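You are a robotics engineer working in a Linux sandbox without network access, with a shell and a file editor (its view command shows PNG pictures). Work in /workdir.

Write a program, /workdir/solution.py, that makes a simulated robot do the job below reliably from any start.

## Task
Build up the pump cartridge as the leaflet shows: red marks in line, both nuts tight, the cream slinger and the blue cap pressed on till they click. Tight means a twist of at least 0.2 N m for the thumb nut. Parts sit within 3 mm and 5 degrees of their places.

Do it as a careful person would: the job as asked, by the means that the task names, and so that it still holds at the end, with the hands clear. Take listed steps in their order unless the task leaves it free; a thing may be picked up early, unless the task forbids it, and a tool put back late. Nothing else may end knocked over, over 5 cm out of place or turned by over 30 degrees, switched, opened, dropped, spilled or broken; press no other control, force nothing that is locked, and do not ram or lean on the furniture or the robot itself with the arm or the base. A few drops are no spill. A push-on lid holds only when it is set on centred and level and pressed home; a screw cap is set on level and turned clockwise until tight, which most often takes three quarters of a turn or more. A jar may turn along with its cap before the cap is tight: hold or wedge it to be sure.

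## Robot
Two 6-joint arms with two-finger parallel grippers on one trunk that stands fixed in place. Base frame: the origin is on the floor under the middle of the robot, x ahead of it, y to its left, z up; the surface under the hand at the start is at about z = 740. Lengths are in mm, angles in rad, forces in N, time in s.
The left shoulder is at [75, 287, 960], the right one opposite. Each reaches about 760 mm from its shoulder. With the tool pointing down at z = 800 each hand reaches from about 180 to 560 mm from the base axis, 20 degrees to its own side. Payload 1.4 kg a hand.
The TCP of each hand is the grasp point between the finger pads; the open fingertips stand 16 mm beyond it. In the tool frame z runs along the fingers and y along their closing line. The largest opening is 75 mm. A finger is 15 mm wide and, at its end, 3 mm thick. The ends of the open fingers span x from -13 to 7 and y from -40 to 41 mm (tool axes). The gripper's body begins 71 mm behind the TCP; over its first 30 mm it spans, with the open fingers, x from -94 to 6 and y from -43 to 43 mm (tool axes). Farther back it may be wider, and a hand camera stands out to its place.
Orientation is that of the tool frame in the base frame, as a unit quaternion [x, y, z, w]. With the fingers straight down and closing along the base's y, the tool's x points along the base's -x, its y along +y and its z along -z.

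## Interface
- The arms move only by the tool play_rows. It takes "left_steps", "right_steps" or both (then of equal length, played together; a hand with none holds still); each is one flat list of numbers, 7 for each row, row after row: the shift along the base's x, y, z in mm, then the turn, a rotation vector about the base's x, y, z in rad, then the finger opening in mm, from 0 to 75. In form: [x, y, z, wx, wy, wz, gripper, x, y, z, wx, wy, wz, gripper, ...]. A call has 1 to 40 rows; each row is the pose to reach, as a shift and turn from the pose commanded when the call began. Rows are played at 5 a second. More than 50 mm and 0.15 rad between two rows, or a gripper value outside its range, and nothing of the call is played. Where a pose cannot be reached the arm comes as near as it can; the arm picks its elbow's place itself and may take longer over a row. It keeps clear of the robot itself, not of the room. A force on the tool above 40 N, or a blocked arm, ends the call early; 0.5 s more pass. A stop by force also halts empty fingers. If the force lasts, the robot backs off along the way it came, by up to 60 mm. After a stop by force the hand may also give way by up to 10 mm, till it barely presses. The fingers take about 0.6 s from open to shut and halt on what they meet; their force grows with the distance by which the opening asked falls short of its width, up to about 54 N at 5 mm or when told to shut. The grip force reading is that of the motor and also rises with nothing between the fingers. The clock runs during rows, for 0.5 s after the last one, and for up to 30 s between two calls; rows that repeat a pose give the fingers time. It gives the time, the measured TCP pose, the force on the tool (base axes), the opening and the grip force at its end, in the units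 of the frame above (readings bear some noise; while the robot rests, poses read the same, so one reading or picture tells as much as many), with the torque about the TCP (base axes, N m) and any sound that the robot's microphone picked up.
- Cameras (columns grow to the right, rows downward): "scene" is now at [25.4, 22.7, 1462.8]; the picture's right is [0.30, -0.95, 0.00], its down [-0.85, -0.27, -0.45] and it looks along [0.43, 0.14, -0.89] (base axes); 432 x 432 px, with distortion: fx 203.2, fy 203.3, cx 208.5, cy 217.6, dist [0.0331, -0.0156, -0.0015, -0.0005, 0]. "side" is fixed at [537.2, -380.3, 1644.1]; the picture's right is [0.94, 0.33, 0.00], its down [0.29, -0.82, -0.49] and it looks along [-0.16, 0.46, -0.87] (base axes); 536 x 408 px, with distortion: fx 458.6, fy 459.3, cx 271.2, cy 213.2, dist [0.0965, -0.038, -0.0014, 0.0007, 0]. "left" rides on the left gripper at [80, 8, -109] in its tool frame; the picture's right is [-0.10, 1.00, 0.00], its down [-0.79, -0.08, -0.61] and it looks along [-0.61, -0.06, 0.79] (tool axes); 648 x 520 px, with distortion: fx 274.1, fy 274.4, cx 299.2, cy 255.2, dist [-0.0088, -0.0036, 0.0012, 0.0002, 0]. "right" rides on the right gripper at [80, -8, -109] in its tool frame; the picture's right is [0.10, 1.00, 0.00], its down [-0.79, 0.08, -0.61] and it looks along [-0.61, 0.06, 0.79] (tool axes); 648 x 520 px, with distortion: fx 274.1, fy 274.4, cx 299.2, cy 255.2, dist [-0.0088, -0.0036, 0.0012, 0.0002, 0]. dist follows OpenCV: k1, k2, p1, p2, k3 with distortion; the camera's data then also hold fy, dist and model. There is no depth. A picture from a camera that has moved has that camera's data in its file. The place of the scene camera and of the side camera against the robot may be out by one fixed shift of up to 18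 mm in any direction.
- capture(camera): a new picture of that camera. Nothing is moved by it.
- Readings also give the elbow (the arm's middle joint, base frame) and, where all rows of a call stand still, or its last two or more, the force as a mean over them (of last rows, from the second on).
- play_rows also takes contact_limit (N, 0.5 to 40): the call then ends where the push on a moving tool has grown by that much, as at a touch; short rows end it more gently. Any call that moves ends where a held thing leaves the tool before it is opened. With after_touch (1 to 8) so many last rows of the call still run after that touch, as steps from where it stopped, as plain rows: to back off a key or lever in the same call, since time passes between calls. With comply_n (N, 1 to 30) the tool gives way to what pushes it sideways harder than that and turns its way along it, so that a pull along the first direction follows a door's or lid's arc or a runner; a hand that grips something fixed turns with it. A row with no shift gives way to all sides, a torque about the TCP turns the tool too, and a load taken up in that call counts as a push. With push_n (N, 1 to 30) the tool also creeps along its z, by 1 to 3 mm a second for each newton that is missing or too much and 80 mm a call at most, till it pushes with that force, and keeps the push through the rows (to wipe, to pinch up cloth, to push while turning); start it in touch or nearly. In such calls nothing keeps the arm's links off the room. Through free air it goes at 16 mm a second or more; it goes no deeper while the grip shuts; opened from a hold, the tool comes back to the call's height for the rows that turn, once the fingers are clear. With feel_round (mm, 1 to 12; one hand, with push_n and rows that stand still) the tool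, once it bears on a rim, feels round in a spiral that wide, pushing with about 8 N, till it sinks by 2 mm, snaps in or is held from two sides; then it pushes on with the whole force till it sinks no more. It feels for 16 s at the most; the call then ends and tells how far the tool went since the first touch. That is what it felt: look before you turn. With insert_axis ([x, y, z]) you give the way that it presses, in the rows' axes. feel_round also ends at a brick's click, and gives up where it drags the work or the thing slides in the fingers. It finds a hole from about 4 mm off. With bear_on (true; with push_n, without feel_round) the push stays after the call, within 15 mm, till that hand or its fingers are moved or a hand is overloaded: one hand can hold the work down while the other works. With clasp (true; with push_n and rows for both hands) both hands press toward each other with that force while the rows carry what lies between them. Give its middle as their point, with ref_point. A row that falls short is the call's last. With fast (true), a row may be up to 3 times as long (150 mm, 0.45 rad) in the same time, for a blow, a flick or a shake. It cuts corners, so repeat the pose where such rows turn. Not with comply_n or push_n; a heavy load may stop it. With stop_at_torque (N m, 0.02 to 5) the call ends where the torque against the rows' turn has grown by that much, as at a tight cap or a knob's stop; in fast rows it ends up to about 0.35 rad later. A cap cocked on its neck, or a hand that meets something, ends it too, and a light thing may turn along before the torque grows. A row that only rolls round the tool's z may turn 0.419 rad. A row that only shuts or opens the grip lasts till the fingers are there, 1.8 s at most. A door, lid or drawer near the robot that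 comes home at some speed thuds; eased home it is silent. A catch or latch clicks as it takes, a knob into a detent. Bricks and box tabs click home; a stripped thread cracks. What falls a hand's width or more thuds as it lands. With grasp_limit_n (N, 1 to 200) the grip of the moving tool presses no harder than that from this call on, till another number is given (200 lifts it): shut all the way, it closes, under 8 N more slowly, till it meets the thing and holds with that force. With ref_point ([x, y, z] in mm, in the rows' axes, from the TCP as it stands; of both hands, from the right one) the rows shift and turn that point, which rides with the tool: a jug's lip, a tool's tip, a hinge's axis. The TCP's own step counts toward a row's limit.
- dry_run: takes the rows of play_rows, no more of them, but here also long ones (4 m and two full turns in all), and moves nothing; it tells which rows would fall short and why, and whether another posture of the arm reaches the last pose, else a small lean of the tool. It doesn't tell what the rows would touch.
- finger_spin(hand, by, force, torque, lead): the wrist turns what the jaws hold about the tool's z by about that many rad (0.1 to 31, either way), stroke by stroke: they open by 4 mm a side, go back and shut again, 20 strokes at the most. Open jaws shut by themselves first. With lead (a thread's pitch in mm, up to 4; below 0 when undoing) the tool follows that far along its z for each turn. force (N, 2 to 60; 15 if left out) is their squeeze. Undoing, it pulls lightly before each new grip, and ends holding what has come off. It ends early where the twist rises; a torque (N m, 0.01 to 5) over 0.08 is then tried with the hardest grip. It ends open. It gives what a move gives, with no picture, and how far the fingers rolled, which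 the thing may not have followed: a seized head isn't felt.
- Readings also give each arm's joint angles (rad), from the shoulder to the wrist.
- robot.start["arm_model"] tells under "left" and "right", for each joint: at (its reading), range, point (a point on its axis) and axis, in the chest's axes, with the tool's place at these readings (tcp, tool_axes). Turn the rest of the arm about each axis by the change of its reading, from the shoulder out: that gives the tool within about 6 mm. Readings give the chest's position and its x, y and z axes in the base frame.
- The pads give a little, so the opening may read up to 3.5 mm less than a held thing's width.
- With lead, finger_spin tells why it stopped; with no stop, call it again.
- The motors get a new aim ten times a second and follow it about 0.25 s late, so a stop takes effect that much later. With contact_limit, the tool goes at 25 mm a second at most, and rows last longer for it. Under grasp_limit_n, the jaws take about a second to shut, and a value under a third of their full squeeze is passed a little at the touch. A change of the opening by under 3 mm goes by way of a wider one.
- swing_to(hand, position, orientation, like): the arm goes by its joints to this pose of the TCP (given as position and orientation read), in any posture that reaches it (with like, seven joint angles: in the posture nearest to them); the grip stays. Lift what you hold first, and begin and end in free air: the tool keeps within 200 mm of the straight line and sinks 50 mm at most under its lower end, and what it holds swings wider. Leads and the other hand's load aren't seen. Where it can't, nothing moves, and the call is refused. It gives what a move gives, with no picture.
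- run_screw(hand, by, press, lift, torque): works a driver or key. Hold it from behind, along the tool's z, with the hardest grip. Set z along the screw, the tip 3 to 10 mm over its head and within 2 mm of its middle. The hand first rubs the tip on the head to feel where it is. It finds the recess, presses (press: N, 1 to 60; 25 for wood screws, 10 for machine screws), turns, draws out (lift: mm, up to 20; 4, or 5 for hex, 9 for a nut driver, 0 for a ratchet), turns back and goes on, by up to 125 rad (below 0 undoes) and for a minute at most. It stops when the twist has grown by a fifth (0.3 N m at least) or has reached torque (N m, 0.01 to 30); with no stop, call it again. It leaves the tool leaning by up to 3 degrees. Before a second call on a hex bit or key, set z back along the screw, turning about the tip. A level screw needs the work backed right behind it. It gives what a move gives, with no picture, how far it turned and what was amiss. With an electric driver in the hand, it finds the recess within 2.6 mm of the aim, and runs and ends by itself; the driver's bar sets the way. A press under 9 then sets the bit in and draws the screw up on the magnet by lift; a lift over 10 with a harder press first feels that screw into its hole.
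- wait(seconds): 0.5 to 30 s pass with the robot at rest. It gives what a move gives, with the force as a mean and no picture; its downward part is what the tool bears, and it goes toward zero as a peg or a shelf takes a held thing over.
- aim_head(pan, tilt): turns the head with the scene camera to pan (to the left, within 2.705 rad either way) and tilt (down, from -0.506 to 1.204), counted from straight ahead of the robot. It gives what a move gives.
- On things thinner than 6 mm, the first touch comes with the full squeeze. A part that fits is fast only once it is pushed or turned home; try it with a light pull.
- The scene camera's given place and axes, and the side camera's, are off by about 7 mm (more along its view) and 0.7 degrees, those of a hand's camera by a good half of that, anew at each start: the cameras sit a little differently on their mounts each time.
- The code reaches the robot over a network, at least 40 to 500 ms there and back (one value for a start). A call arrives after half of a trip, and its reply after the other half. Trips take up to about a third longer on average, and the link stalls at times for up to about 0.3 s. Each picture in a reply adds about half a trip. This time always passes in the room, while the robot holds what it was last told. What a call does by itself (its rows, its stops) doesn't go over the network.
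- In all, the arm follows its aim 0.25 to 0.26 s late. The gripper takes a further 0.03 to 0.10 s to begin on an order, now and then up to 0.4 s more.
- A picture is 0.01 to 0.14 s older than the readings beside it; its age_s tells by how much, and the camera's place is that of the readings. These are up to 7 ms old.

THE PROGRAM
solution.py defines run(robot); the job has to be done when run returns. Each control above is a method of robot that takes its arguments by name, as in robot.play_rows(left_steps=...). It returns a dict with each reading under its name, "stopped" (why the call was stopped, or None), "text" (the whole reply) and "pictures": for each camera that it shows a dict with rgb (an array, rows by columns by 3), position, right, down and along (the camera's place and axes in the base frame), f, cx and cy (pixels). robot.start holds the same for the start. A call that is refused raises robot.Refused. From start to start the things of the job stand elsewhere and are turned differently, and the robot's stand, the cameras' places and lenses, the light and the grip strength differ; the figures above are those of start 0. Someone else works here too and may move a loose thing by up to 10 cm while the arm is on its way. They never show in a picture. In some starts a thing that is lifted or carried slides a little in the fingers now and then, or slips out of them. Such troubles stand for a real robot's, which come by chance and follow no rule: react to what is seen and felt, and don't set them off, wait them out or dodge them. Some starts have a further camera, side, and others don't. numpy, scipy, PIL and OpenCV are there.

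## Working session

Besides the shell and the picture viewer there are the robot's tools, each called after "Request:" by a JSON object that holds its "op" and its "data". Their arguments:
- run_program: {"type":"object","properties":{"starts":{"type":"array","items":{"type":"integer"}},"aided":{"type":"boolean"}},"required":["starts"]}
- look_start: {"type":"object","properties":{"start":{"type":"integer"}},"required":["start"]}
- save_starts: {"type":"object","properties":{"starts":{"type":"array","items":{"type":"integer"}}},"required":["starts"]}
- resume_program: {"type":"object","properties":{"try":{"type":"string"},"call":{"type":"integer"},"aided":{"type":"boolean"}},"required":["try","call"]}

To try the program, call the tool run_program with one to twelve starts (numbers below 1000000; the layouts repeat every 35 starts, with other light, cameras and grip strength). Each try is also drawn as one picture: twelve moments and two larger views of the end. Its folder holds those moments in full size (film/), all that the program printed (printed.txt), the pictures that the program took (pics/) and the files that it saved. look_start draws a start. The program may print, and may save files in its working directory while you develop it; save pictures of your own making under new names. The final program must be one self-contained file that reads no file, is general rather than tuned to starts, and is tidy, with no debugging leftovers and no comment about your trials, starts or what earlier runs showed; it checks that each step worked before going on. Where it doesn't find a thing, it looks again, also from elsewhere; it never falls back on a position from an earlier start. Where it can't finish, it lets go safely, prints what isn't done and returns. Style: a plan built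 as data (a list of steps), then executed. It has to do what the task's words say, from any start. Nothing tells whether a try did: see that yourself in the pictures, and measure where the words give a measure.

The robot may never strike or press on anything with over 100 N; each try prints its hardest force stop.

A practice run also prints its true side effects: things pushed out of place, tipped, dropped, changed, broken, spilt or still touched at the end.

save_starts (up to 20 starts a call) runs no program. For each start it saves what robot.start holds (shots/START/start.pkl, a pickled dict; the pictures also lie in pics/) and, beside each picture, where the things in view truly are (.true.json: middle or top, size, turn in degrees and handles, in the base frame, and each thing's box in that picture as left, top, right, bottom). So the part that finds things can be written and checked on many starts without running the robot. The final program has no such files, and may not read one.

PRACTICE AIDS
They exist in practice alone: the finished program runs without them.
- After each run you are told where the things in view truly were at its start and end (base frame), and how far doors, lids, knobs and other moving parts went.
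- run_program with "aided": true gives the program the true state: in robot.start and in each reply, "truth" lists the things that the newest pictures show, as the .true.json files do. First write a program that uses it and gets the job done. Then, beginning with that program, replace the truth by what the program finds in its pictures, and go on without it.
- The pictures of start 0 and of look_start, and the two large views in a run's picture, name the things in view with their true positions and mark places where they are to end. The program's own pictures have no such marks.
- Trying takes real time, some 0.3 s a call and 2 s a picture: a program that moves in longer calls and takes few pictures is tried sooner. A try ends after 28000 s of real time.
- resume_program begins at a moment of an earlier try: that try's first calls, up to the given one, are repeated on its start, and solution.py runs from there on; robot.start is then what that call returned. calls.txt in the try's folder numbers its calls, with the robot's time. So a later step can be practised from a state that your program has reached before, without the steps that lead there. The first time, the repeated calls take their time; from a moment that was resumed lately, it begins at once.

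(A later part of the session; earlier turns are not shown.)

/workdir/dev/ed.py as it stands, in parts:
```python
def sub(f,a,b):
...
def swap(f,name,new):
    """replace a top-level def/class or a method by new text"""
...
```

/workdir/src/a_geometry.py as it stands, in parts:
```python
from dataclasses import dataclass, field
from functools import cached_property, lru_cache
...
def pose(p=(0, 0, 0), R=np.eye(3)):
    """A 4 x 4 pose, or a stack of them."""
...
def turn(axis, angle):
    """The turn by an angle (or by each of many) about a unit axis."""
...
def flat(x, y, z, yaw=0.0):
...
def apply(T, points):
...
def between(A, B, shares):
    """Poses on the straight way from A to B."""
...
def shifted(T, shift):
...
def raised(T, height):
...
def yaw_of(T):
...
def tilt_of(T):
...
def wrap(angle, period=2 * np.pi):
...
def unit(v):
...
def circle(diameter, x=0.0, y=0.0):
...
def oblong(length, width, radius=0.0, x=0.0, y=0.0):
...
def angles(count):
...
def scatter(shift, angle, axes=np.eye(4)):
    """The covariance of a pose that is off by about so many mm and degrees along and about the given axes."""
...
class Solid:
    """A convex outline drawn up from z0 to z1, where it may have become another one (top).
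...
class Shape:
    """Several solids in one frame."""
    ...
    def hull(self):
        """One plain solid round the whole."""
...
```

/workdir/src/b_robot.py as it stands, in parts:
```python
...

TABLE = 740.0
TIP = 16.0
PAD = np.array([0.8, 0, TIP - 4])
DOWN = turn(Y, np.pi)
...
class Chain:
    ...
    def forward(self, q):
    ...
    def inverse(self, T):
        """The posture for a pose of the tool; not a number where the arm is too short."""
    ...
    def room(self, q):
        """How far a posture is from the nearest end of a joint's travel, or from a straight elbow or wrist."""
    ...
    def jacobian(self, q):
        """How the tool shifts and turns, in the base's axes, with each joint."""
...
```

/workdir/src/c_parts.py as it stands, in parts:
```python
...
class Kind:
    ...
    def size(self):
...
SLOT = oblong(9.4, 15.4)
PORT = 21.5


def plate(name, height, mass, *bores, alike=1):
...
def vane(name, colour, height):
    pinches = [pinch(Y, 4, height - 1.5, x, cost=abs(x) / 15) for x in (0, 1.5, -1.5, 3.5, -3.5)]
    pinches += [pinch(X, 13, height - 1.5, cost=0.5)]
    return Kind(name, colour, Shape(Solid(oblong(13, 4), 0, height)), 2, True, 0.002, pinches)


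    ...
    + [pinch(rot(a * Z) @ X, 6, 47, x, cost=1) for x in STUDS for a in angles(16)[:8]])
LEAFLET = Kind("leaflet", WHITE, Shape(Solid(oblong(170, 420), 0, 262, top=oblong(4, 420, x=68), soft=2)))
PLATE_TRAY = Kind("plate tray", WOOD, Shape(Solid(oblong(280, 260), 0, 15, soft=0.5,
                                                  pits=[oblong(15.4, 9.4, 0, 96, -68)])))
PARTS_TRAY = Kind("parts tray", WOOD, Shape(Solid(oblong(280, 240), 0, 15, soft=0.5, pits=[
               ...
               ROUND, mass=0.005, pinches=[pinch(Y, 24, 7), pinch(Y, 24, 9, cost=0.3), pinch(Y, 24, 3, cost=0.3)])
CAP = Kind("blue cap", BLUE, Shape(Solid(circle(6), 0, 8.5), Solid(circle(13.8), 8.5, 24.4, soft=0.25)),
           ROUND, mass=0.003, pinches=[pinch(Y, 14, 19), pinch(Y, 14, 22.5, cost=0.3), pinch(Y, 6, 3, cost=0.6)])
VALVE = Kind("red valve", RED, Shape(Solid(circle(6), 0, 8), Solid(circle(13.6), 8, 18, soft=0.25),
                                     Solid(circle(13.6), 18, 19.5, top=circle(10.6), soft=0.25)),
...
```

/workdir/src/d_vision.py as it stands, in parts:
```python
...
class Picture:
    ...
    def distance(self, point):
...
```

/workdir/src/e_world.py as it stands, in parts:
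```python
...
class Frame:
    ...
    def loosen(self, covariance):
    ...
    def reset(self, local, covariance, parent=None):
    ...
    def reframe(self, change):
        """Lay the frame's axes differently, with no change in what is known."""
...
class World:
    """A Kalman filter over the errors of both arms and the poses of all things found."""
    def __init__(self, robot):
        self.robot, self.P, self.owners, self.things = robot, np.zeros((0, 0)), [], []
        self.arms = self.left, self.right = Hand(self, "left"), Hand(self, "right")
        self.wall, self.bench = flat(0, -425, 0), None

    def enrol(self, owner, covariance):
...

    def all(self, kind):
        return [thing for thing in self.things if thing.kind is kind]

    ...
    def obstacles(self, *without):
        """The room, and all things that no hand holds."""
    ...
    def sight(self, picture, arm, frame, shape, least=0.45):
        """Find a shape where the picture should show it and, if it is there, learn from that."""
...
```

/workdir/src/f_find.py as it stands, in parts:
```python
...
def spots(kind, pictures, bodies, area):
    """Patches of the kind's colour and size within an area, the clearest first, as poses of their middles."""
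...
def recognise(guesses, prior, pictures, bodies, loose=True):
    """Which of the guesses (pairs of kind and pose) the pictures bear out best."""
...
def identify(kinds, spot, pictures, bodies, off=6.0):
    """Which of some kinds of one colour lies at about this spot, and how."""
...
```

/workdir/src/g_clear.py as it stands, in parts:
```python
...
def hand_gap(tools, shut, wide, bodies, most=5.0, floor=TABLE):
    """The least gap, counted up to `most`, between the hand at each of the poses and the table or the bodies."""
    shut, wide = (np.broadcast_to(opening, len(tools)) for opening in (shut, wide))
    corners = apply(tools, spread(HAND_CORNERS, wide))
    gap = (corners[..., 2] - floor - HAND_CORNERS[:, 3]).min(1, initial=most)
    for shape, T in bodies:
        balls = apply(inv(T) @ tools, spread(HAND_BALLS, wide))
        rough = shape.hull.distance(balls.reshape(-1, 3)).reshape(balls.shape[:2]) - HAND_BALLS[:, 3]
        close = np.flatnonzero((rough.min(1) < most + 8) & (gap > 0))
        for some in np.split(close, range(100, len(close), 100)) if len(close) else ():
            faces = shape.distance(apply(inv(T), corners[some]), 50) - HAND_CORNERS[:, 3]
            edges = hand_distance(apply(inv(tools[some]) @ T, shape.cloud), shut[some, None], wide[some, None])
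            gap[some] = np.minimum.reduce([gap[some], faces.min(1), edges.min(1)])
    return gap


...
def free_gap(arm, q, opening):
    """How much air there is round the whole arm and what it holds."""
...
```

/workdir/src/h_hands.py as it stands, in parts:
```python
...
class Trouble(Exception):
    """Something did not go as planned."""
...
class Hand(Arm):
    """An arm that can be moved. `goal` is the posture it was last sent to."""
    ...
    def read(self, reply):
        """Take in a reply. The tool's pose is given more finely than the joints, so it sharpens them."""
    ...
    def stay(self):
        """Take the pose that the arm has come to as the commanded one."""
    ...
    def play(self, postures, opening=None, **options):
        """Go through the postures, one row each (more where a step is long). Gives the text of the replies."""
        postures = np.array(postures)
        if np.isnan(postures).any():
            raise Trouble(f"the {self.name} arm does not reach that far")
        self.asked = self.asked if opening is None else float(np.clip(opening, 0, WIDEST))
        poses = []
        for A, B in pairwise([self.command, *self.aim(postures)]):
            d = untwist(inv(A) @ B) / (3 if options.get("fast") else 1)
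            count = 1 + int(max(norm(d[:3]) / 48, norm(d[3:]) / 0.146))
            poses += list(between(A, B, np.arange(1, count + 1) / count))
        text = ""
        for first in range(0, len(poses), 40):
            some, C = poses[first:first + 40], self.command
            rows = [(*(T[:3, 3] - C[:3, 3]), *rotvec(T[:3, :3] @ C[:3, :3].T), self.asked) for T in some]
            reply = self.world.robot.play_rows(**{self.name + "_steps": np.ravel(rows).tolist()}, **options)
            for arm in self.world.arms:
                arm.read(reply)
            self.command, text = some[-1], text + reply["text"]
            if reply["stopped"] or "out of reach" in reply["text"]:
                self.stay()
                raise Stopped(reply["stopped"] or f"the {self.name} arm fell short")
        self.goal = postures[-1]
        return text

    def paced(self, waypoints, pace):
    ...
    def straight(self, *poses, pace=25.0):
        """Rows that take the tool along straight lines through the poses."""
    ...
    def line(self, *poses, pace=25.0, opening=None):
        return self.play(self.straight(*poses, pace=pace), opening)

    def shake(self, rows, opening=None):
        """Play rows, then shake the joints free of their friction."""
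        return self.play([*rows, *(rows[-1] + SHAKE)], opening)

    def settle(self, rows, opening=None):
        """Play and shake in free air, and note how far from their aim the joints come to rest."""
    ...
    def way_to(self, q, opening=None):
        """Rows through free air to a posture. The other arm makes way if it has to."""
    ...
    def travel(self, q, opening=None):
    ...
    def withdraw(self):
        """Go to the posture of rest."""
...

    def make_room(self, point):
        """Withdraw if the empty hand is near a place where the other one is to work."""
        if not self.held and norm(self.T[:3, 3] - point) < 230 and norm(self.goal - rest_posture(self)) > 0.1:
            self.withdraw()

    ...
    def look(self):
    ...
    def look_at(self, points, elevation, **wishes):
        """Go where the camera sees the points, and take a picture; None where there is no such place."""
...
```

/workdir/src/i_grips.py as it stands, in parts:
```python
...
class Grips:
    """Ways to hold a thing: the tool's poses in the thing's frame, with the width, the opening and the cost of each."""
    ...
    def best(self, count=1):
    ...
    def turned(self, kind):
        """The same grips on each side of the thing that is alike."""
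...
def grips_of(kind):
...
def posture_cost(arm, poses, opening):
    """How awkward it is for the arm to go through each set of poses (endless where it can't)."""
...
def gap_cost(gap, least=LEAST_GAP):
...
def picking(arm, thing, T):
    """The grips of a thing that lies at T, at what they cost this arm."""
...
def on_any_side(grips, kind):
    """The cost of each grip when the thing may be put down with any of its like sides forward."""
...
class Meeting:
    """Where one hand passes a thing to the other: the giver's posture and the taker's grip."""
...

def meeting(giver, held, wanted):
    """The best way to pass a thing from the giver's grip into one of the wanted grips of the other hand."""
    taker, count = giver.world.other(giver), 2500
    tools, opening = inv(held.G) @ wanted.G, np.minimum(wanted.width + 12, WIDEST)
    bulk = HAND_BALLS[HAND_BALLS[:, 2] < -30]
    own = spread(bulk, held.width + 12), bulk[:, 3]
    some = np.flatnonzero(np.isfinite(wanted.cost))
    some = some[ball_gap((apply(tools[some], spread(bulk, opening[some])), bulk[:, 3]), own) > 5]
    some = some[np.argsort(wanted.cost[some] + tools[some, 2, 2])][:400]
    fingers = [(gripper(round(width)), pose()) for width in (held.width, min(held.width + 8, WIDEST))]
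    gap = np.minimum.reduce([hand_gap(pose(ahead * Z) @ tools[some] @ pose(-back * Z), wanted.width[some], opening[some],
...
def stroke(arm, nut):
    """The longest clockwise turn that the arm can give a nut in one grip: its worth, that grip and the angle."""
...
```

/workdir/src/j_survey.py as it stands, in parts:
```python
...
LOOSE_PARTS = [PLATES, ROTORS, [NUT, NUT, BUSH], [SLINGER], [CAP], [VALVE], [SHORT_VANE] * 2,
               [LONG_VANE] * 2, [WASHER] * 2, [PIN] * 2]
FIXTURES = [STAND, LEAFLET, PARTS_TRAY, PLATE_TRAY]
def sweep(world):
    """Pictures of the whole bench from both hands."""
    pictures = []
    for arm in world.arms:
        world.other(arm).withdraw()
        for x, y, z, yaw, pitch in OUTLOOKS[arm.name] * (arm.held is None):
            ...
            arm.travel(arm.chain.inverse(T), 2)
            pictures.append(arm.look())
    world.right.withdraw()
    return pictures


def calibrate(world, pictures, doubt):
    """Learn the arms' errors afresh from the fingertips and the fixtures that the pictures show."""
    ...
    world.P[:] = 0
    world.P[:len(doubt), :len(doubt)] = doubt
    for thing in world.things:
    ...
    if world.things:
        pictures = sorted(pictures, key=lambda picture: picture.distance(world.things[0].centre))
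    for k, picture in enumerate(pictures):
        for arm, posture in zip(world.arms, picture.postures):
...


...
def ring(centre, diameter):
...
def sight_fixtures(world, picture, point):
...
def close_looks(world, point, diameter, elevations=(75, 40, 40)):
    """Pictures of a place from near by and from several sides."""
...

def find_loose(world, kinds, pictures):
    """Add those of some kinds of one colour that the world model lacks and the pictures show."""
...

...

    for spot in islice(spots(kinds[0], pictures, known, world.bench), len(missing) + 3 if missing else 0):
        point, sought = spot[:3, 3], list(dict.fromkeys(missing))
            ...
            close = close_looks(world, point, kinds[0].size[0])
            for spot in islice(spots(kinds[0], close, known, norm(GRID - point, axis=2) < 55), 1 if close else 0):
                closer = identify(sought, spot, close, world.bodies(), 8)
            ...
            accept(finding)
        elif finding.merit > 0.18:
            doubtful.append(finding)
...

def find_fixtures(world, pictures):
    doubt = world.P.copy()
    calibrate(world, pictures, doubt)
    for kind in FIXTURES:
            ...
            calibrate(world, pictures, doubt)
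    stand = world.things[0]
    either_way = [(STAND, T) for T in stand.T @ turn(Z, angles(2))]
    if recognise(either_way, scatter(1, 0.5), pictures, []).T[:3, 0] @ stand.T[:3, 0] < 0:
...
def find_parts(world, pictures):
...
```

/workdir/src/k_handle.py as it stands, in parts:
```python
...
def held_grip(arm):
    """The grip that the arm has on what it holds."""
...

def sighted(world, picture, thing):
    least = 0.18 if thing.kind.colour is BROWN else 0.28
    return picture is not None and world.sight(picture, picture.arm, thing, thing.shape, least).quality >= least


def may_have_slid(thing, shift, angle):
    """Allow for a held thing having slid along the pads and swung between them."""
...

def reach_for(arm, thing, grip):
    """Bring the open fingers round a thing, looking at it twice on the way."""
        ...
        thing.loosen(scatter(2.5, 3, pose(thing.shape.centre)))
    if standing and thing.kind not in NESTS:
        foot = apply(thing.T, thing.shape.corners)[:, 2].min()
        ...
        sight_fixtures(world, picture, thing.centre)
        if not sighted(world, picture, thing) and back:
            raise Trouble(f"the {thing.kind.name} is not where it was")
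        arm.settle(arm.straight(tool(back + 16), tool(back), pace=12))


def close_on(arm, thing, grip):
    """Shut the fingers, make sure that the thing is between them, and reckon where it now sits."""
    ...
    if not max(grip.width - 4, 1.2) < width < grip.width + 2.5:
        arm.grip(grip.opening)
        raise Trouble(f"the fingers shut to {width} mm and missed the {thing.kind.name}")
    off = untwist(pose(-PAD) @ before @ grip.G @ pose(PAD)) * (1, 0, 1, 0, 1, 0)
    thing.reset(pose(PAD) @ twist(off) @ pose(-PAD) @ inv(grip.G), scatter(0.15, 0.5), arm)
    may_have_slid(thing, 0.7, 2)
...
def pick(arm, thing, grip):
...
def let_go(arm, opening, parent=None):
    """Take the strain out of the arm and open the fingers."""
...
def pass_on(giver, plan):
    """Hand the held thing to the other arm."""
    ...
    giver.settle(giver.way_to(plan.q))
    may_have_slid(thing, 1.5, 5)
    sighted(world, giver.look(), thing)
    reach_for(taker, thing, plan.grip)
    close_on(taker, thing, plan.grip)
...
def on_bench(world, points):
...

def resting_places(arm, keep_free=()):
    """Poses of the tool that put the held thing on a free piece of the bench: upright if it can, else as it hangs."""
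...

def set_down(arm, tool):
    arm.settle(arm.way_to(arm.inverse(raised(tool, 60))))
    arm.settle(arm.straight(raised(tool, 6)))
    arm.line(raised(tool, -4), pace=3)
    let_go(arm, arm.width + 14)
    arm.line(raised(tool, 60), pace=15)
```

```bash
cd /workdir/dev; cat > e1.py <<'E'
from ed import *
# parts
sub('c','for x in (0, 1.5, -1.5, 3.5, -3.5)]','for x in (0, 1.5, -1.5, 3.2, -3.2, 5, -5)]')
sub('c','Shape(Solid(circle(6), 0, 8.5), Solid(circle(13.8), 8.5, 24.4, soft=0.25))','Shape(Solid(circle(6), 0, 8.8), Solid(circle(13.8), 8.8, 24.6, soft=0.25))')
sub('c','Solid(circle(6), 0, 8), Solid(circle(13.6), 8, 18, soft=0.25)','Solid(circle(6), 0, 8.6), Solid(circle(13.6), 8.6, 18, soft=0.25)')
# world
sub('e','self.wall, self.bench = flat(0, -425, 0), None','self.wall, self.bench, self.lost, self.clicks = flat(0, -425, 0), None, [], 0')
sub('e','''    def all(self, kind):''','''    def lose(self, thing):
        """Note that a thing has to be looked for again."""
        self.lost.append((thing.kind, thing.centre))
        if thing.kind is not STAND:
            self.things.remove(thing)

    @property
    def stand(self):
        return self.things[0]

    @property
    def holder(self):
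        """The arm that holds something, if any."""
        return next((arm for arm in self.arms if arm.held), None)

    def all(self, kind):''')
# clear
sub('g','(gap > 0))\n','(gap > -2))\n')
# hands
sub('h','''self.world.robot.play_rows(**{self.name + "_steps": np.ravel(rows).tolist()}, **options)
            for arm in self.world.arms:
                arm.read(reply)
            self.command, text = some[-1], text + reply["text"]
            if reply["stopped"] or "out of reach" in reply["text"]:
                self.stay()
''','''world.robot.play_rows(**{self.name + "_steps": np.ravel(rows).tolist()}, **options)
            for arm in world.arms:
                arm.read(reply)
            self.command = some[-1]
            world.clicks += "click" in reply["text"]
            if reply["stopped"] or "out of reach" in reply["text"]:
                for arm in world.arms:
                    arm.stay()
''')
sub('h','''        text = ""
''','')
sub('h','''        self.goal = postures[-1]
        return text
''','''        self.goal = postures[-1]
''')
sub('h',''' Gives the text of the replies."""
        postures = np.array(postures)''','''"""
        world, postures = self.world, np.array(postures)''')
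sub('h','return self.play(self.straight','self.play(self.straight')
sub('h','return self.play([*rows','self.play([*rows')
sub('h','''    def make_room(self, point):''','''    def back_off(self):
        """Leave a tight place, straight up or backwards, whichever way has more room."""
        world, T = self.world, self.T
        self.goal, self.push = self.q, np.zeros(6)
        if free_gap(self, self.q, self.opening) > 15:
            return
        over_stand = world.things and norm(world.stand.centre - T[:3, 3]) < 110
        ends = [raised(T, max(CLEAR_HEIGHT + 20 - T[2, 3], 20) if over_stand else 40)]
        ends += [T @ pose(-back * Z) for back in ((20,) if self.held else (50,))]
        ends = [end for end in ends if self.chain.room(self.inverse(end)) > 0][:1 if self.held else 2]
        bodies = [*world.bodies(self.held), world.other(self).body]
        if ends:
            self.line(max(ends, key=lambda end: hand_gap(between(T, end, np.linspace(0.1, 1, 8)), self.opening,
                                                         self.opening, bodies).sum()), pace=8)

    def make_room(self, point):''')
sub('b','TABLE = 740.0\n','TABLE = 740.0\nCLEAR_HEIGHT = TABLE + 135\n')
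# grips
swap('i','placing','''
def placing(arm, grips, thing, seat, lowest, highest, lean_cost=1.0, least=0.0):
    """The grips at what they cost this arm for lowering a thing from one height over its seat to another."""
    tools, opening = seat @ grips.G, np.minimum(grips.width + 5, WIDEST)
    lean = np.pi - tilt_of(tools)
    cost = grips.cost + np.where(lean < 1.6, lean_cost * lean * (1 + lean), np.inf)
    some = np.flatnonzero(np.isfinite(cost))
    cost[some] += posture_cost(arm, [raised(tools[some], h) for h in (lowest, highest)], opening[some])
    gap, bodies = np.where(np.isfinite(cost), 5.0, least), arm.world.obstacles(thing)
    for height in lowest + np.array([0, 7, 15, 28, 45]):
        some = np.flatnonzero(gap > least)
        gap[some] = np.minimum(gap[some], hand_gap(raised(tools[some], height), grips.width[some], opening[some], bodies))
    return Grips(grips.G, grips.width, opening, cost + gap_cost(gap, least))
''')
sub('i','def meeting(giver, held, wanted):','def meeting(giver, held, wanted, count=2500):')
sub('i','taker, count = giver.world.other(giver), 2500','taker = giver.world.other(giver)')
# survey
sub('j','''            pictures.append(arm.look())
    world.right''','''            pictures.append(arm.look())
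            sight_fixtures(world, pictures[-1], np.array([x + 120, y, TABLE]))
    world.right''')
sub('j','def find_loose(world, kinds, pictures):','def find_loose(world, kinds, pictures, area=True, least=0.18):')
sub('j','known, world.bench), len','known, world.bench * area), len')
sub('j','elif finding.merit > 0.18:','elif finding.merit > least:')
sub('j','''    stand = world.things[0]
''','''    stand = world.stand
''')
sub('j','picture.distance(world.things[0].centre)','picture.distance(world.stand.centre)')
open('/workdir/src/j_survey.py','a').write('''

def within(point, radius):
    return norm(GRID[..., :2] - point[:2], axis=2) < radius


def seek_stand(world):
    """Find the stand again after it has moved a little."""
    stand = world.stand
    pictures = close_looks(world, stand.T[:3, 3], 240, (70, 50))
    for spot in islice(spots(STAND, pictures, [], within(stand.centre, 140)), 1 if pictures else 0):
        finding = identify([STAND], spot, pictures, [], 10)
        if finding.merit > 0.3:
            yaw = yaw_of(stand.T) + wrap(yaw_of(finding.T) - yaw_of(stand.T), np.pi)
            stand.reset(flat(*finding.T[:2, 3], TABLE, yaw), scatter((3, 3, 0.1), (0.02, 0.02, 1.5)))
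            world.sight(pictures[-1], pictures[-1].arm, stand, stand.shape)


def seek(world, kind, point):
    """Look for a part round the place where it was last, in ever wider circles."""
    kinds, = [kinds for kinds in LOOSE_PARTS if kind in kinds]
    point, count = np.r_[point[:2], TABLE + 15], len(world.all(kind))
    for diameter in kind.size[0] + np.array([60, 220]):
        pictures = close_looks(world, point, diameter, (75, 50, 50))
        if pictures:
            find_loose(world, kinds, pictures, within(point, diameter / 2 + 20), 0.3)
        if len(world.all(kind)) > count:
            return
''')
sub('j','norm(GRID - point, axis=2) < 55','within(point, 50)')
# handle
swap('k','sighted','''
def sighted(world, picture, thing):
    least = 0.18 if thing.kind.colour is BROWN else 0.38 if thing.kind in PLATES else 0.28
    return picture is not None and world.sight(picture, picture.arm, thing, thing.shape, least).quality >= least
''')
sub('k','''def reach_for(''','''def sight_held(arm, picture):
    """Find the held thing in the fingers, where it may have slid a little, or more if the picture says so."""
    world, thing = arm.world, arm.held
    may_have_slid(thing, 1.2, 4)
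    plain, doubt = world.sight(picture, picture.arm, thing, thing.shape, np.inf).quality, world.P.copy()
    may_have_slid(thing, 4, 12)
    if world.sight(picture, picture.arm, thing, thing.shape, np.inf).quality < plain + 0.12:
        world.P = doubt
    return sighted(world, picture, thing)


def reach_for(''')
sub('k','thing.kind not in NESTS:','thing.kind not in (STAND, *NESTS):')
sub('k','''and back:
''','''and back:
            if thing.parent is None:
                world.lose(thing)
''')
sub('k','''        arm.grip(grip.opening)
''','''        arm.grip(grip.opening)
        if thing.parent is None:
            arm.world.lose(thing)
''')
sub('k','''    may_have_slid(thing, 1.5, 5)
    sighted(world, giver.look(), thing)
''','''    sight_held(giver, giver.look())
''')
swap('k','resting_places','''
def reach_of(arm, points):
    return norm((points - arm.chain.points[0])[..., :2], axis=-1)


def resting_places(arm, taker, keep_free=()):
    """Poses of the tool that put the held thing on a free place in the taker's reach: upright, or else as it hangs."""
    world, thing = arm.world, arm.held
    shape, grip, (tray,) = thing.shape, held_grip(arm), world.all(PLATE_TRAY)
    places = RANDOM.uniform((180, -450, TABLE), (600, 620, TABLE), (5000, 3))
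    on_tray = np.all(np.abs(apply(inv(tray.T), places)[:, :2]) < tray.kind.size[:2] / 2 - shape.radius - 8, axis=1)
    on_tray &= norm(places - apply(tray.T, TRAY_SLOT), axis=1) > 25
    gap = np.min([other.hull.distance(apply(inv(T), places + (8 + 15 * on_tray[:, None]) * Z))
                  + 99 * on_tray * (other is tray.shape) for other, T in [*world.obstacles(), *keep_free]], 0) - shape.radius
    places[:, 2] += 15 * on_tray
    worth = np.minimum(gap, 45) - sum(np.maximum(np.abs(reach_of(hand, places) - 340) - 80, 0) / 3 for hand in (arm, taker))
    worth[~on_bench(world, ring(places[:, None], 2 * shape.radius + 40)) | (gap < 3)] = -np.inf
    chosen = []
    while len(chosen) < 25 and np.isfinite(worth).any():
        chosen.append(pose(places[worth.argmax()]))
        worth[norm(places - chosen[-1][:3, 3], axis=1) < 40] = -np.inf
    for attitude in (pose(), DOWN @ pose(R=thing.local[:3, :3])):
        lying = attitude @ pose(-shape.centre)
        lying = raised(lying, -apply(lying, shape.corners)[:, 2].min())
        ways = Grips(turn(Z, angles(24)) @ lying @ grip.G, *np.repeat([grip.width, grip.width, [0]], 24, axis=1))
        for place in chosen:
            yield from place @ RANDOM.permutation(placing(arm, ways, thing, place, 0, 60).best(24).G)[:4]
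''')
sub('c','''pits=[oblong(15.4, 9.4, 0, 96, -68)])))''','''pits=[oblong(15.4, 9.4, 0, *TRAY_SLOT[:2])])))''')
sub('c','PORT = 21.5\n','PORT = 21.5\nTRAY_SLOT = (96, -68, 0)\n')
swap('k','set_down','''
def set_down(arm, tool):
    """Put the held thing down. If it is not upright it may roll over, so it has to be looked for."""
    thing = arm.held
    arm.settle(arm.way_to(arm.inverse(raised(tool, 60))))
    arm.settle(arm.straight(raised(tool, 6)))
    arm.line(raised(tool, -4), pace=3)
    let_go(arm, arm.width + 14)
    arm.line(raised(tool, 60), pace=15)
    if tilt_of(thing.T) > 0.15:
        arm.world.lose(thing)


def plan_slide(world):
    """The shift that brings the stand into easy reach of the arms, and the parts that lie in its way."""
    stand, shifts = world.stand, np.array(list(product(range(-260, 1, 10), range(-150, 151, 10), [0])))
    nearer, farther = np.sort([reach_of(arm, stand.T[:3, 3] + shifts) for arm in world.arms], axis=0)
    cost = np.maximum(nearer - 425, 0) / 15 + np.maximum(farther - 480, 0) / 80 + norm(shifts, axis=1) / 300
    touched = {}
    for thing in world.things[1:]:
        points, ways = apply(inv(stand.T) @ thing.T, thing.shape.cloud)[:, :2], (shifts @ stand.T[:3, :2])[:, None]
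        gaps = np.array([(np.abs(points - share * ways) - STAND.size[:2] / 2).max(2).min(1) for share in np.arange(9) / 8])
        touched[thing] = gaps.min(0) < np.minimum(gaps[0] - 0.5, 22)
        cost[touched[thing]] += np.inf if thing.kind in FIXTURES else 1.5
    return shifts[cost.argmin()], [thing for thing in touched if touched[thing][cost.argmin()]]


def cheapest(options):
    """Of some entries that begin with a set of grips: the best grip of all, with the rest of its entry."""
    grips, *rest = min(options, key=lambda option: option[0].cost.min())
    if not len(grips.best()):
        raise Trouble("no hand can get at it")
    return grips.best()[0], *rest


def slide_stand(world, shift):
    """Slide the stand by its block or, a short way at a time as it may swing round, by a stud."""
    stand = world.stand
    options = [(picking(arm, stand, stand.T), arm) for arm in world.arms]
    for grips, arm in options:
        grips.cost += picking(arm, stand, shifted(stand.T, shift)).cost
    grip, arm = cheapest(options)
    if grip.width < 10:
        shift = unit(shift) * min(norm(shift), 70)
    reach_for(arm, stand, grip)
    close_on(arm, stand, grip)
    try:
        arm.push = np.r_[12 * unit(shift), 0, 0, 0]
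        arm.line(shifted(arm.forward(arm.goal), shift), pace=7)
    finally:
        let_go(arm, grip.opening)
        stand.reset(flat(*stand.T[:2, 3], TABLE, yaw_of(stand.T)), scatter((4, 4, 0.1), (0.02, 0.02, 4)))
        world.lose(stand)
    arm.line(arm.T @ pose(-STANDOFF * Z), pace=12)
''')
E
python3 e1.py
cat > /workdir/src/m_job.py <<'E'


# ---------------------------------------------------------------- the job

@dataclass(eq=False)
class Step:
    """One part to be fitted: its seat on another part, and the heights over the seat at which it meets a rim."""

    kind: Kind
    on: Kind
    seat: np.ndarray
    rims: tuple
    drop: float = 0.0  # the height from which it is left to slide home, or is pressed or screwed home
    aside: float = 0.0  # how far the first rim's middle lies off the seat's, along y
    finish: str = ""


PLAN = [
    *[Step(PIN, STAND, flat(x, y, 22), (12,), drop=3) for x, y in PIN_HOLES],
    Step(THICK_RING, STAND, flat(0, 0, 34), (74, 14)),
    Step(TALL_ROTOR, STAND, flat(0, 0, 23.5), (22, 10.5), aside=1.5),
    *[Step(LONG_VANE, TALL_ROTOR, flat(x, 0, 10.5), (21.5,), drop=15) for x in (16, -16)],
    Step(MIDDLE_PLATE, STAND, flat(0, 0, 56), (52,)),
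    Step(THIN_RING, STAND, flat(0, 0, 66), (42,)),
    Step(SHORT_ROTOR, TALL_ROTOR, flat(0, 0, 42.5), (16, 9.5), aside=1.5),
    *[Step(SHORT_VANE, SHORT_ROTOR, flat(x, 0, 0), (15.5,), drop=10) for x in (16, -16)],
    Step(COVER, STAND, flat(0, 0, 82), (26,)),
    *[Step(WASHER, STAND, flat(x, 0, 94), (14,), drop=6) for x in STUDS],
    *[Step(NUT, STAND, flat(x, 0, 98), (10,), drop=3, finish="screw") for x in STUDS],
    Step(BUSH, COVER, flat(0, 0, 3), (25, 9)),
    Step(SLINGER, SHORT_ROTOR, flat(0, 0, 37), (7,), finish="click"),
    Step(CAP, COVER, flat(0, -PORT, 3), (9,), finish="click"),
    Step(VALVE, COVER, flat(0, PORT, 3), (9,), drop=2),
]
AROUND = np.array(list(product(np.arange(-3.6, 3.7, 0.3), np.arange(-3.6, 3.7, 0.3), [0])))
ATTEMPTS = 7
EASY_REACH = 460
TIGHT = 0.3  # N m: the twist asked for, and some more for the joints' friction


def fingertip_poses(kind):
    """The ways to set the shut fingertips on the top of a part."""
    leans = np.arange(-52.5, 40, 7.5) * DEG
    corners = np.outer(PAD[0] - 4.5 * np.sign(leans), X) + TIP * Z
    G = pose(kind.size[2] * Z) @ turn(Z, angles(24))[:, None] @ DOWN @ turn(Y, leans) @ pose(-corners)
    return Grips(G.reshape(-1, 4, 4), *np.zeros((3, 24 * len(leans))))


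class Fitter:
    """Works through the plan."""

    def __init__(self, robot):
        self.world, self.wishes, self.placed = World(robot), {}, {}
        for arm in self.world.arms:
            arm.read(robot.start)
            arm.stay()

    # ------------------------------------------------ getting ready

    def survey(self, _):
        pictures = sweep(self.world)
        if self.world.bench is None:
            find_fixtures(self.world, pictures)
        find_parts(self.world, pictures)

    def bring_stand_near(self, _):
        """Slide the stand into reach where it is too far off, first putting aside the parts that are in its way."""
        world = self.world
        for _ in range(12):
            self.seek_lost()
            if not world.holder and min(reach_of(arm, world.stand.centre) for arm in world.arms) < EASY_REACH:
                return
            shift, parts = plan_slide(world)
            if parts and not world.holder:
                grip, arm, part = cheapest((picking(arm, part, part.T), arm, part) for arm in world.arms for part in parts)
                world.other(arm).make_room(part.centre)
                pick(arm, part, grip)
            if world.holder:
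                way = [(STAND_SWEEP, shifted(world.stand.T, share * shift)) for share in np.linspace(0, 1, 5)]
                self.put_aside(world.holder, way)
            elif norm(shift) > 15:
                slide_stand(world, shift)
            else:
                return

    # ------------------------------------------------ fetching a part

    def seat(self, step):
        return self.world.all(step.on)[0].T @ step.seat

    def placing(self, arm, grips, part, step, least=0.0):
        seat = self.seat(step)
        return placing(arm, grips, part, seat, step.drop, CLEAR_HEIGHT - seat[2, 3], least=least)

    def wanted(self, arm, part, step):
        """All grips of a part, at what it costs this arm to fit the part from them."""
        if arm not in self.wishes:
            grips = self.wishes[arm] = self.placing(arm, grips_of(part.kind), part, step)
            grips.cost = on_any_side(grips, part.kind)
        return self.wishes[arm]

    def choose_grip(self, part, T, step):
        """The cost, the arm and the grip to take a part from T with, so that this arm or the other one can fit it."""
        picks = {arm: picking(arm, part, T) for arm in self.world.arms}
        options = [(np.inf, None, None)]
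        for arm, grips in picks.items():
            if len(grips.best()):
                total = grips.cost + self.wanted(arm, part, step).cost
                options.append((total.min(), arm, grips[total.argmin()]))
        for arm, grips in picks.items():
            ways = len(grips) // len(part.kind.symmetries)
            for grip in grips[grips.cost.reshape(-1, ways).argmin(0) * ways + np.arange(ways)].best(24)[::3]:
                if min(option[0] for option in options) > grip.cost + 2.5:
                    cost = meeting(arm, grip, self.wanted(self.world.other(arm), part, step)).cost
                    options.append((grip.cost + 2 + min(cost, 20), arm, grip))
        return min(options, key=lambda option: option[0])

    def take(self, step):
        """Pick up the part for a step that is the easiest to fit."""
        world = self.world
        self.seek_lost()
        if all(part.fitted for part in world.all(step.kind)):
            find_parts(world, sweep(world))
        parts = [part for part in world.all(step.kind) if not part.fitted]
        if not parts:
            raise Trouble(f"no {step.kind.name} is to be seen")
        _, arm, grip, part = min(((*self.choose_grip(part, part.T, step), part) for part in parts),
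                                 key=lambda option: option[0])
        if arm is None:
            world.lose(part)
            raise Trouble(f"the {step.kind.name} lies where it cannot be gripped")
        world.other(arm).make_room(part.centre)
        pick(arm, part, grip)

    def put_aside(self, arm, keep_free=(), step=None):
        """Set the held part down, for a step so that it is easy to take up and fit from there."""
        part = arm.held
        taker = min(self.world.arms, key=lambda hand: self.wanted(hand, part, step).cost.min()) if step else arm
        tools = list(islice(resting_places(arm, taker, keep_free), 16 if step else 1))
        if not tools:
            raise Trouble(f"there is no place to put the {part.kind.name} down")
        if step:
            tools = sorted(tools[::4 if part.kind.alike == ROUND else 1],
                           key=lambda tool: round(2 * min(self.choose_grip(part, tool @ part.local, step)[0], 99)))
        set_down(arm, tools[0])

    def fetch(self, step):
        """Get a part for the step into a hand that can fit it. Gives that arm and its grip."""
        world, passed = self.world, False
        for _ in range(6):
            if not world.holder:
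                self.take(step)
            arm, part = world.holder, world.holder.held
            ways = self.placing(arm, held_grip(arm).turned(part.kind), part, step, -1).best()
            cost, plan = ways.cost.min(initial=np.inf), Meeting(np.inf)
            if cost > 2.5 and not passed:
                plan = meeting(arm, held_grip(arm)[0], self.wanted(world.other(arm), part, step), 10000)
            passed = plan.cost + 2 < cost
            if passed:
                pass_on(arm, plan)
            elif len(ways):
                return arm, ways[0]
            else:
                self.put_aside(arm, step=step)
        raise Trouble(f"no grip was found from which the {step.kind.name} can be fitted")

    # ------------------------------------------------ fitting it

    def stack(self, step):
        """What to look at to learn where a step's seat is."""
        top = [part for part in self.placed.values() if part.kind in PLATES][-1:]
        return list(dict.fromkeys([self.world.stand, *top, *self.world.all(step.on)]))

    def line_up(self, arm, step, grip):
        """Hold the part just over its first rim and look from two sides. Gives the tool's pose for each height."""
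        world, part, other = self.world, arm.held, self.world.other(arm)
        part.reframe(inv(grip.G @ part.local))

        def tool(height):
            return raised(self.seat(step), height) @ inv(part.local)

        other.make_room(world.stand.centre)
        arm.travel(arm.inverse(tool(CLEAR_HEIGHT - self.seat(step)[2, 3])))
        world.stand.loosen(scatter((1, 1, 0), (0, 0, 1)))
        picture = arm.look()
        if not any([sighted(world, picture, thing) for thing in self.stack(step)[:2]]):
            world.lose(world.stand)
            raise Trouble("the stand is not where it was")
        sight_held(arm, picture)
        arm.settle(arm.straight(tool(step.rims[0] + 7)))
        points = np.r_[ring(part.T[:3, 3], min(part.kind.size[0], 80)), ring(part.centre, 4)]
        side = other.look_at(points, 30, taken=[arm.camera.T[:3, 3]], shun=[arm.inverse(tool(step.drop))])
        may_have_slid(part, 0.5, 1.5)
        for picture in (side, arm.look()):
            for thing in (*self.stack(step), part):
                sighted(world, picture, thing)
        return tool

    def offset(self, part, step):
        """Where a part is, counted from its seat."""
        return part.T[:3, 3] - self.seat(step)[:3, 3]

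    def tap(self, arm, step, tool, rim, aim, miss):
        """Set the part on a rim and push it on lightly. Gives where it landed and where it got to.

        The landing is made by the shoulder alone: the other joints stick, so it is known where the part comes down.
        """
        shoulder = np.eye(6)[1]
        q = arm.inverse(shifted(tool(rim), aim - miss))
        dip = shoulder / -arm.chain.jacobian(q)[2, 1]
        arm.play([*arm.straight(shifted(tool(rim + 4), aim), pace=8), *(q - 3.5 * dip + SHAKE),
                  *(q + shoulder * FRICTION + np.outer((0, 1.5, 2.5), dip))])
        landed = self.offset(arm.held, step)
        arm.shake([arm.inverse(shifted(tool(max(rim - 6, step.drop)), landed * (1, 1, 0) - miss))])
        return landed, self.offset(arm.held, step)

    def is_caught(self, arm):
        """Whether the held nut stays on its stud against a light pull."""
        T = arm.T
        arm.shake([arm.inverse(raised(T, 9))])
        return arm.T[2, 3] - T[2, 3] < 4

    def feel_in(self, arm, step, tool, rim, middle):
        """Tap the part on a rim, each time where the way in is likeliest, till it goes in. Gives where it did."""
        odds, miss = (1 + (AROUND ** 2).sum(1) / 2) ** -2.5, np.zeros(3)
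        caught = np.exp(-cdist(AROUND, AROUND, "sqeuclidean"))
        for _ in range(10):
            aim = middle + AROUND[(caught @ odds).argmax()]
            landed, there = self.tap(arm, step, tool, rim, aim, miss)
            if self.is_caught(arm) if step.finish == "screw" else there[2] < rim - 2.7:
                return there * (1, 1, 0)
            miss += 0.5 * (landed - aim) * (1, 1, 0)
            for tried, share in ((landed, 0.85), (there, 0.5)):
                odds = odds * (1 - share * np.exp(-((middle + AROUND - tried)[:, :2] ** 2).sum(1) / 0.7))
        raise Trouble(f"the {step.kind.name} does not go in")

    def lower(self, arm, step, tool):
        middle = step.aside * self.world.stand.T[:3, 1]
        for rim in step.rims:
            middle = (self.feel_in(arm, step, tool, rim, middle) - middle) / 2
        if step.finish:
            return
        for further in (0, 3, 6):
            if self.offset(arm.held, step)[2] > step.drop + 1 + further / 4:
                arm.shake(arm.straight(shifted(tool((step.drop or -2) - further), middle), pace=6))
        if self.offset(arm.held, step)[2] > step.drop + 3:
            raise Trouble(f"the {step.kind.name} does not go home")

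    def bear_down(self, arm, forces):
        """Push straight down, harder and harder till there is a click."""
        T = arm.T
        for force in forces:
            if not self.world.clicks:
                arm.push = np.r_[-force * Z, 0, 0, 0]
                arm.shake([arm.inverse(raised(T, arm.T[2, 3] - T[2, 3]))])

    def rise(self, arm):
        """Draw the empty hand straight up off the stack."""
        T = arm.T
        arm.goal, arm.push = arm.q, np.zeros(6)
        ends = raised(T, np.linspace(max(CLEAR_HEIGHT + 15 - T[2, 3], 30), 10, 6))
        arm.line(ends[np.argmax(arm.chain.room(arm.inverse(ends)) > 0)], pace=10)

    def release(self, arm, step):
        """Let go of the part, opening as wide as there is room."""
        world, part = self.world, arm.held
        height = self.offset(part, step)[2] if step.finish == "screw" else 0
        openings = np.minimum(arm.width + np.array([5, 9, 14]), WIDEST)
        gaps = [hand_gap(raised(arm.T, np.array([0, 10, 25])), wide, wide, world.obstacles(), 2.5).min() for wide in openings]
        let_go(arm, openings[np.argmax(gaps + openings / 20)], world.stand)
        part.reset(inv(world.stand.T) @ raised(self.seat(step), height), scatter((0.6, 0.6, 0.3), (0.3, 0.3, 1.5)), world.stand)
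        part.fitted, self.placed[step] = True, part
        self.rise(arm)

    def place(self, step):
        arm, grip = self.fetch(step)
        tool = self.line_up(arm, step, grip)
        self.world.clicks = 0
        self.lower(arm, step, tool)
        if step.finish == "click":
            self.bear_down(arm, (5, 10, 16, 22))
        self.release(arm, step)

    # ------------------------------------------------ finishing and checking

    def press(self, part, height, forces):
        """Push a part that stands so high over its seat home with the shut fingertips."""
        world = self.world
        grip, arm = cheapest((placing(arm, fingertip_poses(part.kind), part, part.T, 4, height + 35), arm)
                             for arm in world.arms)
        world.other(arm).make_room(part.centre)
        arm.settle(arm.way_to(arm.inverse(raised(part.T @ grip.G, height + 35))), 0)
        sighted(world, arm.look(), world.stand)
        arm.settle(arm.straight(raised(part.T @ grip.G, height + 6)))
        arm.shake(arm.straight(raised(part.T @ grip.G, -1), pace=4))
        self.bear_down(arm, forces)
        self.rise(arm)

    def is_tight(self, arm):
        """Whether the nut between the fingers stays put under the twist that it has to bear."""
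        arm.goal = arm.q
        arm.grip(0)
        T, arm.push = arm.T, np.r_[0, 0, 0, -1.4 * TIGHT * Z]
        arm.play([arm.goal] * 5)
        arm.push = np.zeros(6)
        return arm.torque[2] > TIGHT and abs(yaw_of(arm.T @ inv(T))) < 0.02

    def tighten(self, nut, seat):
        """Run a nut down stroke by stroke, quickly at first, till it is tight."""
        world, opening, caught = self.world, 38, nut.T[2, 3] - seat[2, 3]
        (_, grip, angle), arm = max(((stroke(arm, nut), arm) for arm in world.arms), key=lambda option: option[0][0])
        if grip is None:
            raise Trouble("no hand can turn the nut")

        def arc(step):
            return arm.inverse(nut.T @ turn(Z, -np.linspace(0, angle, int(angle / step) + 2)) @ grip.G)

        world.other(arm).withdraw()
        arm.settle(arm.way_to(arm.inverse(raised(nut.T @ grip.G, 30)), opening), opening)
        picture = arm.look()
        nut.loosen(scatter((0, 0, 1), 0))
        for thing in (world.stand, *world.all(COVER), nut):
            sighted(world, picture, thing)
        arm.settle(arm.straight(nut.T @ grip.G, pace=12))
        quick, tight = True, False
        for count in range(int((caught + 4) * 2 * np.pi / angle)):
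            quick &= count * angle < 30 and nut.T[2, 3] > seat[2, 3] + 1.5
            rows = arc(0.3 if quick else 0.13)
            try:
                arm.play([rows[0], rows[0], *rows], 0, **({"fast": True} if quick else {"stop_at_torque": TIGHT}))
                stiff = arm.torque[2] > 0.2
            except Stopped as stop:
                stiff = True
                if "torque" not in str(stop):
                    arm.grip(opening)
                    raise
            between_fingers = 20 < arm.opening < 28
            quick, tight = quick and not stiff, stiff and between_fingers and self.is_tight(arm)
            nut.local = raised(nut.local, -np.clip(nut.T[2, 3] - seat[2, 3], 0, angle / 2 / np.pi))
            if tight or not between_fingers:
                break
            back = arc(0.3)[norm(arc(0.3) - arm.goal, axis=1).argmin()::-1]
            arm.play([back[0], back[0], *back], opening, fast=True)
            if stiff or count % 4 == 1:
                arm.settle(back[-1:])
        arm.goal = arm.q
        arm.grip(opening)
        self.rise(arm)
        if not tight:
            raise Trouble("the thumb nut does not come tight")
        nut.local = inv(world.stand.T) @ seat

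    def inspect(self, step, pictures):
        """How clearly the pictures show the step's part at its seat, and how high over it."""
        part, seat = self.placed[step], self.seat(step)
        guesses = [(part.kind, T) for T in raised(seat, np.arange(0, step.drop + 7, 3))]
        prior = scatter(1, min(60 / part.shape.radius, 5), pose(part.shape.centre))
        finding = recognise(guesses, prior, pictures, self.world.bodies(part), False)
        return finding.merit, finding.T[2, 3] - seat[2, 3] if finding.kind else 0

    def check(self, step):
        """Look whether the part sits home, and push it there if it has stuck on the way."""
        world, part, pictures = self.world, self.placed[step], []
        for arm in world.arms:
            if norm(arm.T[:3, 3] - part.centre) < 350:
                pictures.append(arm.look())
                for thing in self.stack(step):
                    sighted(world, pictures[-1], thing)
        merit, height = self.inspect(step, pictures)
        if merit > 0.35 and height > 3.5 and part.kind not in PLATES + ROTORS + [NUT]:
            self.press(part, height, (2, 4))

    def carry_out(self, step, attempt):
        """Do a step, or what is left of it. Every other attempt begins with a new grip."""
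        world, self.wishes = self.world, {}
        if world.holder and attempt % 2 == 0:
            part = world.holder.held
            self.put_aside(world.holder, step=step if part.kind is step.kind else None)
            if part in world.things:
                world.lose(part)
        if step not in self.placed:
            self.place(step)
        part = self.placed[step]
        if step.finish == "screw":
            self.tighten(part, self.seat(step))
        if step.finish == "click" and not world.clicks:
            self.press(part, 3, (8, 16, 24, 32))
            if not world.clicks:
                raise Trouble(f"the {part.kind.name} does not click")
        self.check(step)

    # ------------------------------------------------ troubles

    def seek_lost(self):
        world = self.world
        while world.lost:
            kind, point = world.lost.pop()
            if kind is STAND:
                seek_stand(world)
            else:
                seek(world, kind, point)

    def recover(self):
        """Get the hands clear, feel whether a held part is still there, and look for whatever is lost."""
        world = self.world
        for arm in world.arms:
            if arm.held:
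                arm.goal, arm.push = arm.q, np.zeros(6)
                arm.grip(0)
                if arm.opening < 1.2:
                    world.lose(arm.held)
                    arm.held = None
        for arm in sorted(world.arms, key=lambda arm: arm.held is not None):
            arm.back_off()
        self.seek_lost()

    def persist(self, action, *arguments):
        """Try an action again and again, putting things right in between."""
        for attempt in range(ATTEMPTS):
            try:
                if attempt:
                    self.recover()
                return action(*arguments, attempt)
            except Trouble as trouble:
                if attempt == ATTEMPTS - 1:
                    raise
                print(f"trying again: {trouble}")

    def leave(self, _):
        """Put down what is still held and take both hands away."""
        if self.world.holder:
            self.put_aside(self.world.holder)
        for arm in self.world.arms:
            arm.back_off()
            arm.withdraw()
E
cat > /workdir/src/z_run.py <<'E'


def run(robot):
    fitter, left_to_do = Fitter(robot), list(PLAN)
    try:
        fitter.persist(fitter.survey)
        with suppress(Trouble):
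            fitter.persist(fitter.bring_stand_near)
        while left_to_do:
            fitter.persist(fitter.carry_out, left_to_do[0])
            left_to_do.pop(0)
        print("The cartridge is built up.")
    except (Trouble, robot.Refused) as trouble:
        print(f"Stopped: {trouble}. Not done: " + ", ".join(step.kind.name for step in left_to_do))
    with suppress(Trouble, robot.Refused):
        fitter.persist(fitter.leave)
E
cd /workdir/dev; python3 - <<'E'
from ed import *
sub('a','from dataclasses','from contextlib import suppress\nfrom dataclasses')
sub('c','LEAFLET = ','STAND_SWEEP = Shape(Solid(oblong(190, 150), 0, 60))\nLEAFLET = ')
sub('j','''    doubt = world.P.copy()
''','''    world.things.clear()
''')
s=open('/workdir/src/j_survey.py').read().replace('pictures, doubt)','pictures)').replace('world.P[:len(doubt), :len(doubt)] = doubt','world.P[:len(world.doubt), :len(world.doubt)] = world.doubt');open('/workdir/src/j_survey.py','w').write(s)
sub('e','''Hand(self, "right")
''','''Hand(self, "right")
        self.doubt = self.P.copy()
''')
E
grep "see" /workdir/runs/020*/log.txt | awk '{print $3,$4,$5,$6,$7,$8}' | grep -i "stand" | cut -c1-28 | tr '\n' ';' | head -c 2500
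```

```text
l stand q=0.66 n=1621 d=228 ;r stand q=0.60 n=1567 d=276 ;l stand q=0.57 n=2140 d=138 ;l stand q=0.52 n=1445 d=213 ;r stand q=0.60 n=1550 d=276 ;l stand q=0.60 n=1046 d=241 ;r stand q=0.65 n=1117 d=171 ;l stand q=0.57 n=1604 d=149 ;l stand q=0.59 n=1106 d=223 ;r stand q=0.66 n=1097 d=170 ;l stand q=0.54 n=1066 d=217 ;r stand q=0.68 n=1721 d=209 ;l stand q=0.54 n=1073 d=194 ;l stand q=0.46 n=1060 d=219 ;r stand q=0.61 n=1458 d=210 ;l stand q=0.57 n=830 d=232 [;r stand q=0.68 n=1165 d=193 ;l stand q=0.59 n=1778 d=166 ;l stand q=0.52 n=1127 d=198 ;r stand q=0.65 n=1257 d=194 ;l stand q=0.69 n=533 d=194 [;r stand q=0.52 n=1393 d=175 ;l stand q=0.67 n=910 d=139 [;l stand q=0.70 n=681 d=181 [;r stand q=0.51 n=1445 d=174 ;l stand q=0.56 n=1018 d=231 ;r stand q=0.53 n=1461 d=233 ;l stand q=0.57 n=1259 d=172 ;l stand q=0.54 n=1127 d=216 ;r stand q=0.52 n=1443 d=233 ;r stand q=0.57 n=236 d=223 [;l stand q=0.48 n=407 d=213 [;r stand q=0.49 n=300 d=208 [;l stand q=0.34 n=529 d=212 [;r stand q=0.58 n=626 d=230 [;l stand q=0.45 n=711 d=219 [;r stand q=0.49 n=129 d=234 [;l stand q=0.51 n=707 d=197 [;l stand q=0.57 n=898 d=219 [;r stand q=0.40 n=191 d=234 [;l stand q=0.55 n=1006 d=237 ;r stand q=0.65 n=591 d=301 [;l stand q=0.60 n=1123 d=194 ;l stand q=0.69 n=965 d=213 [;r stand q=0.66 n=636 d=301 [;
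```

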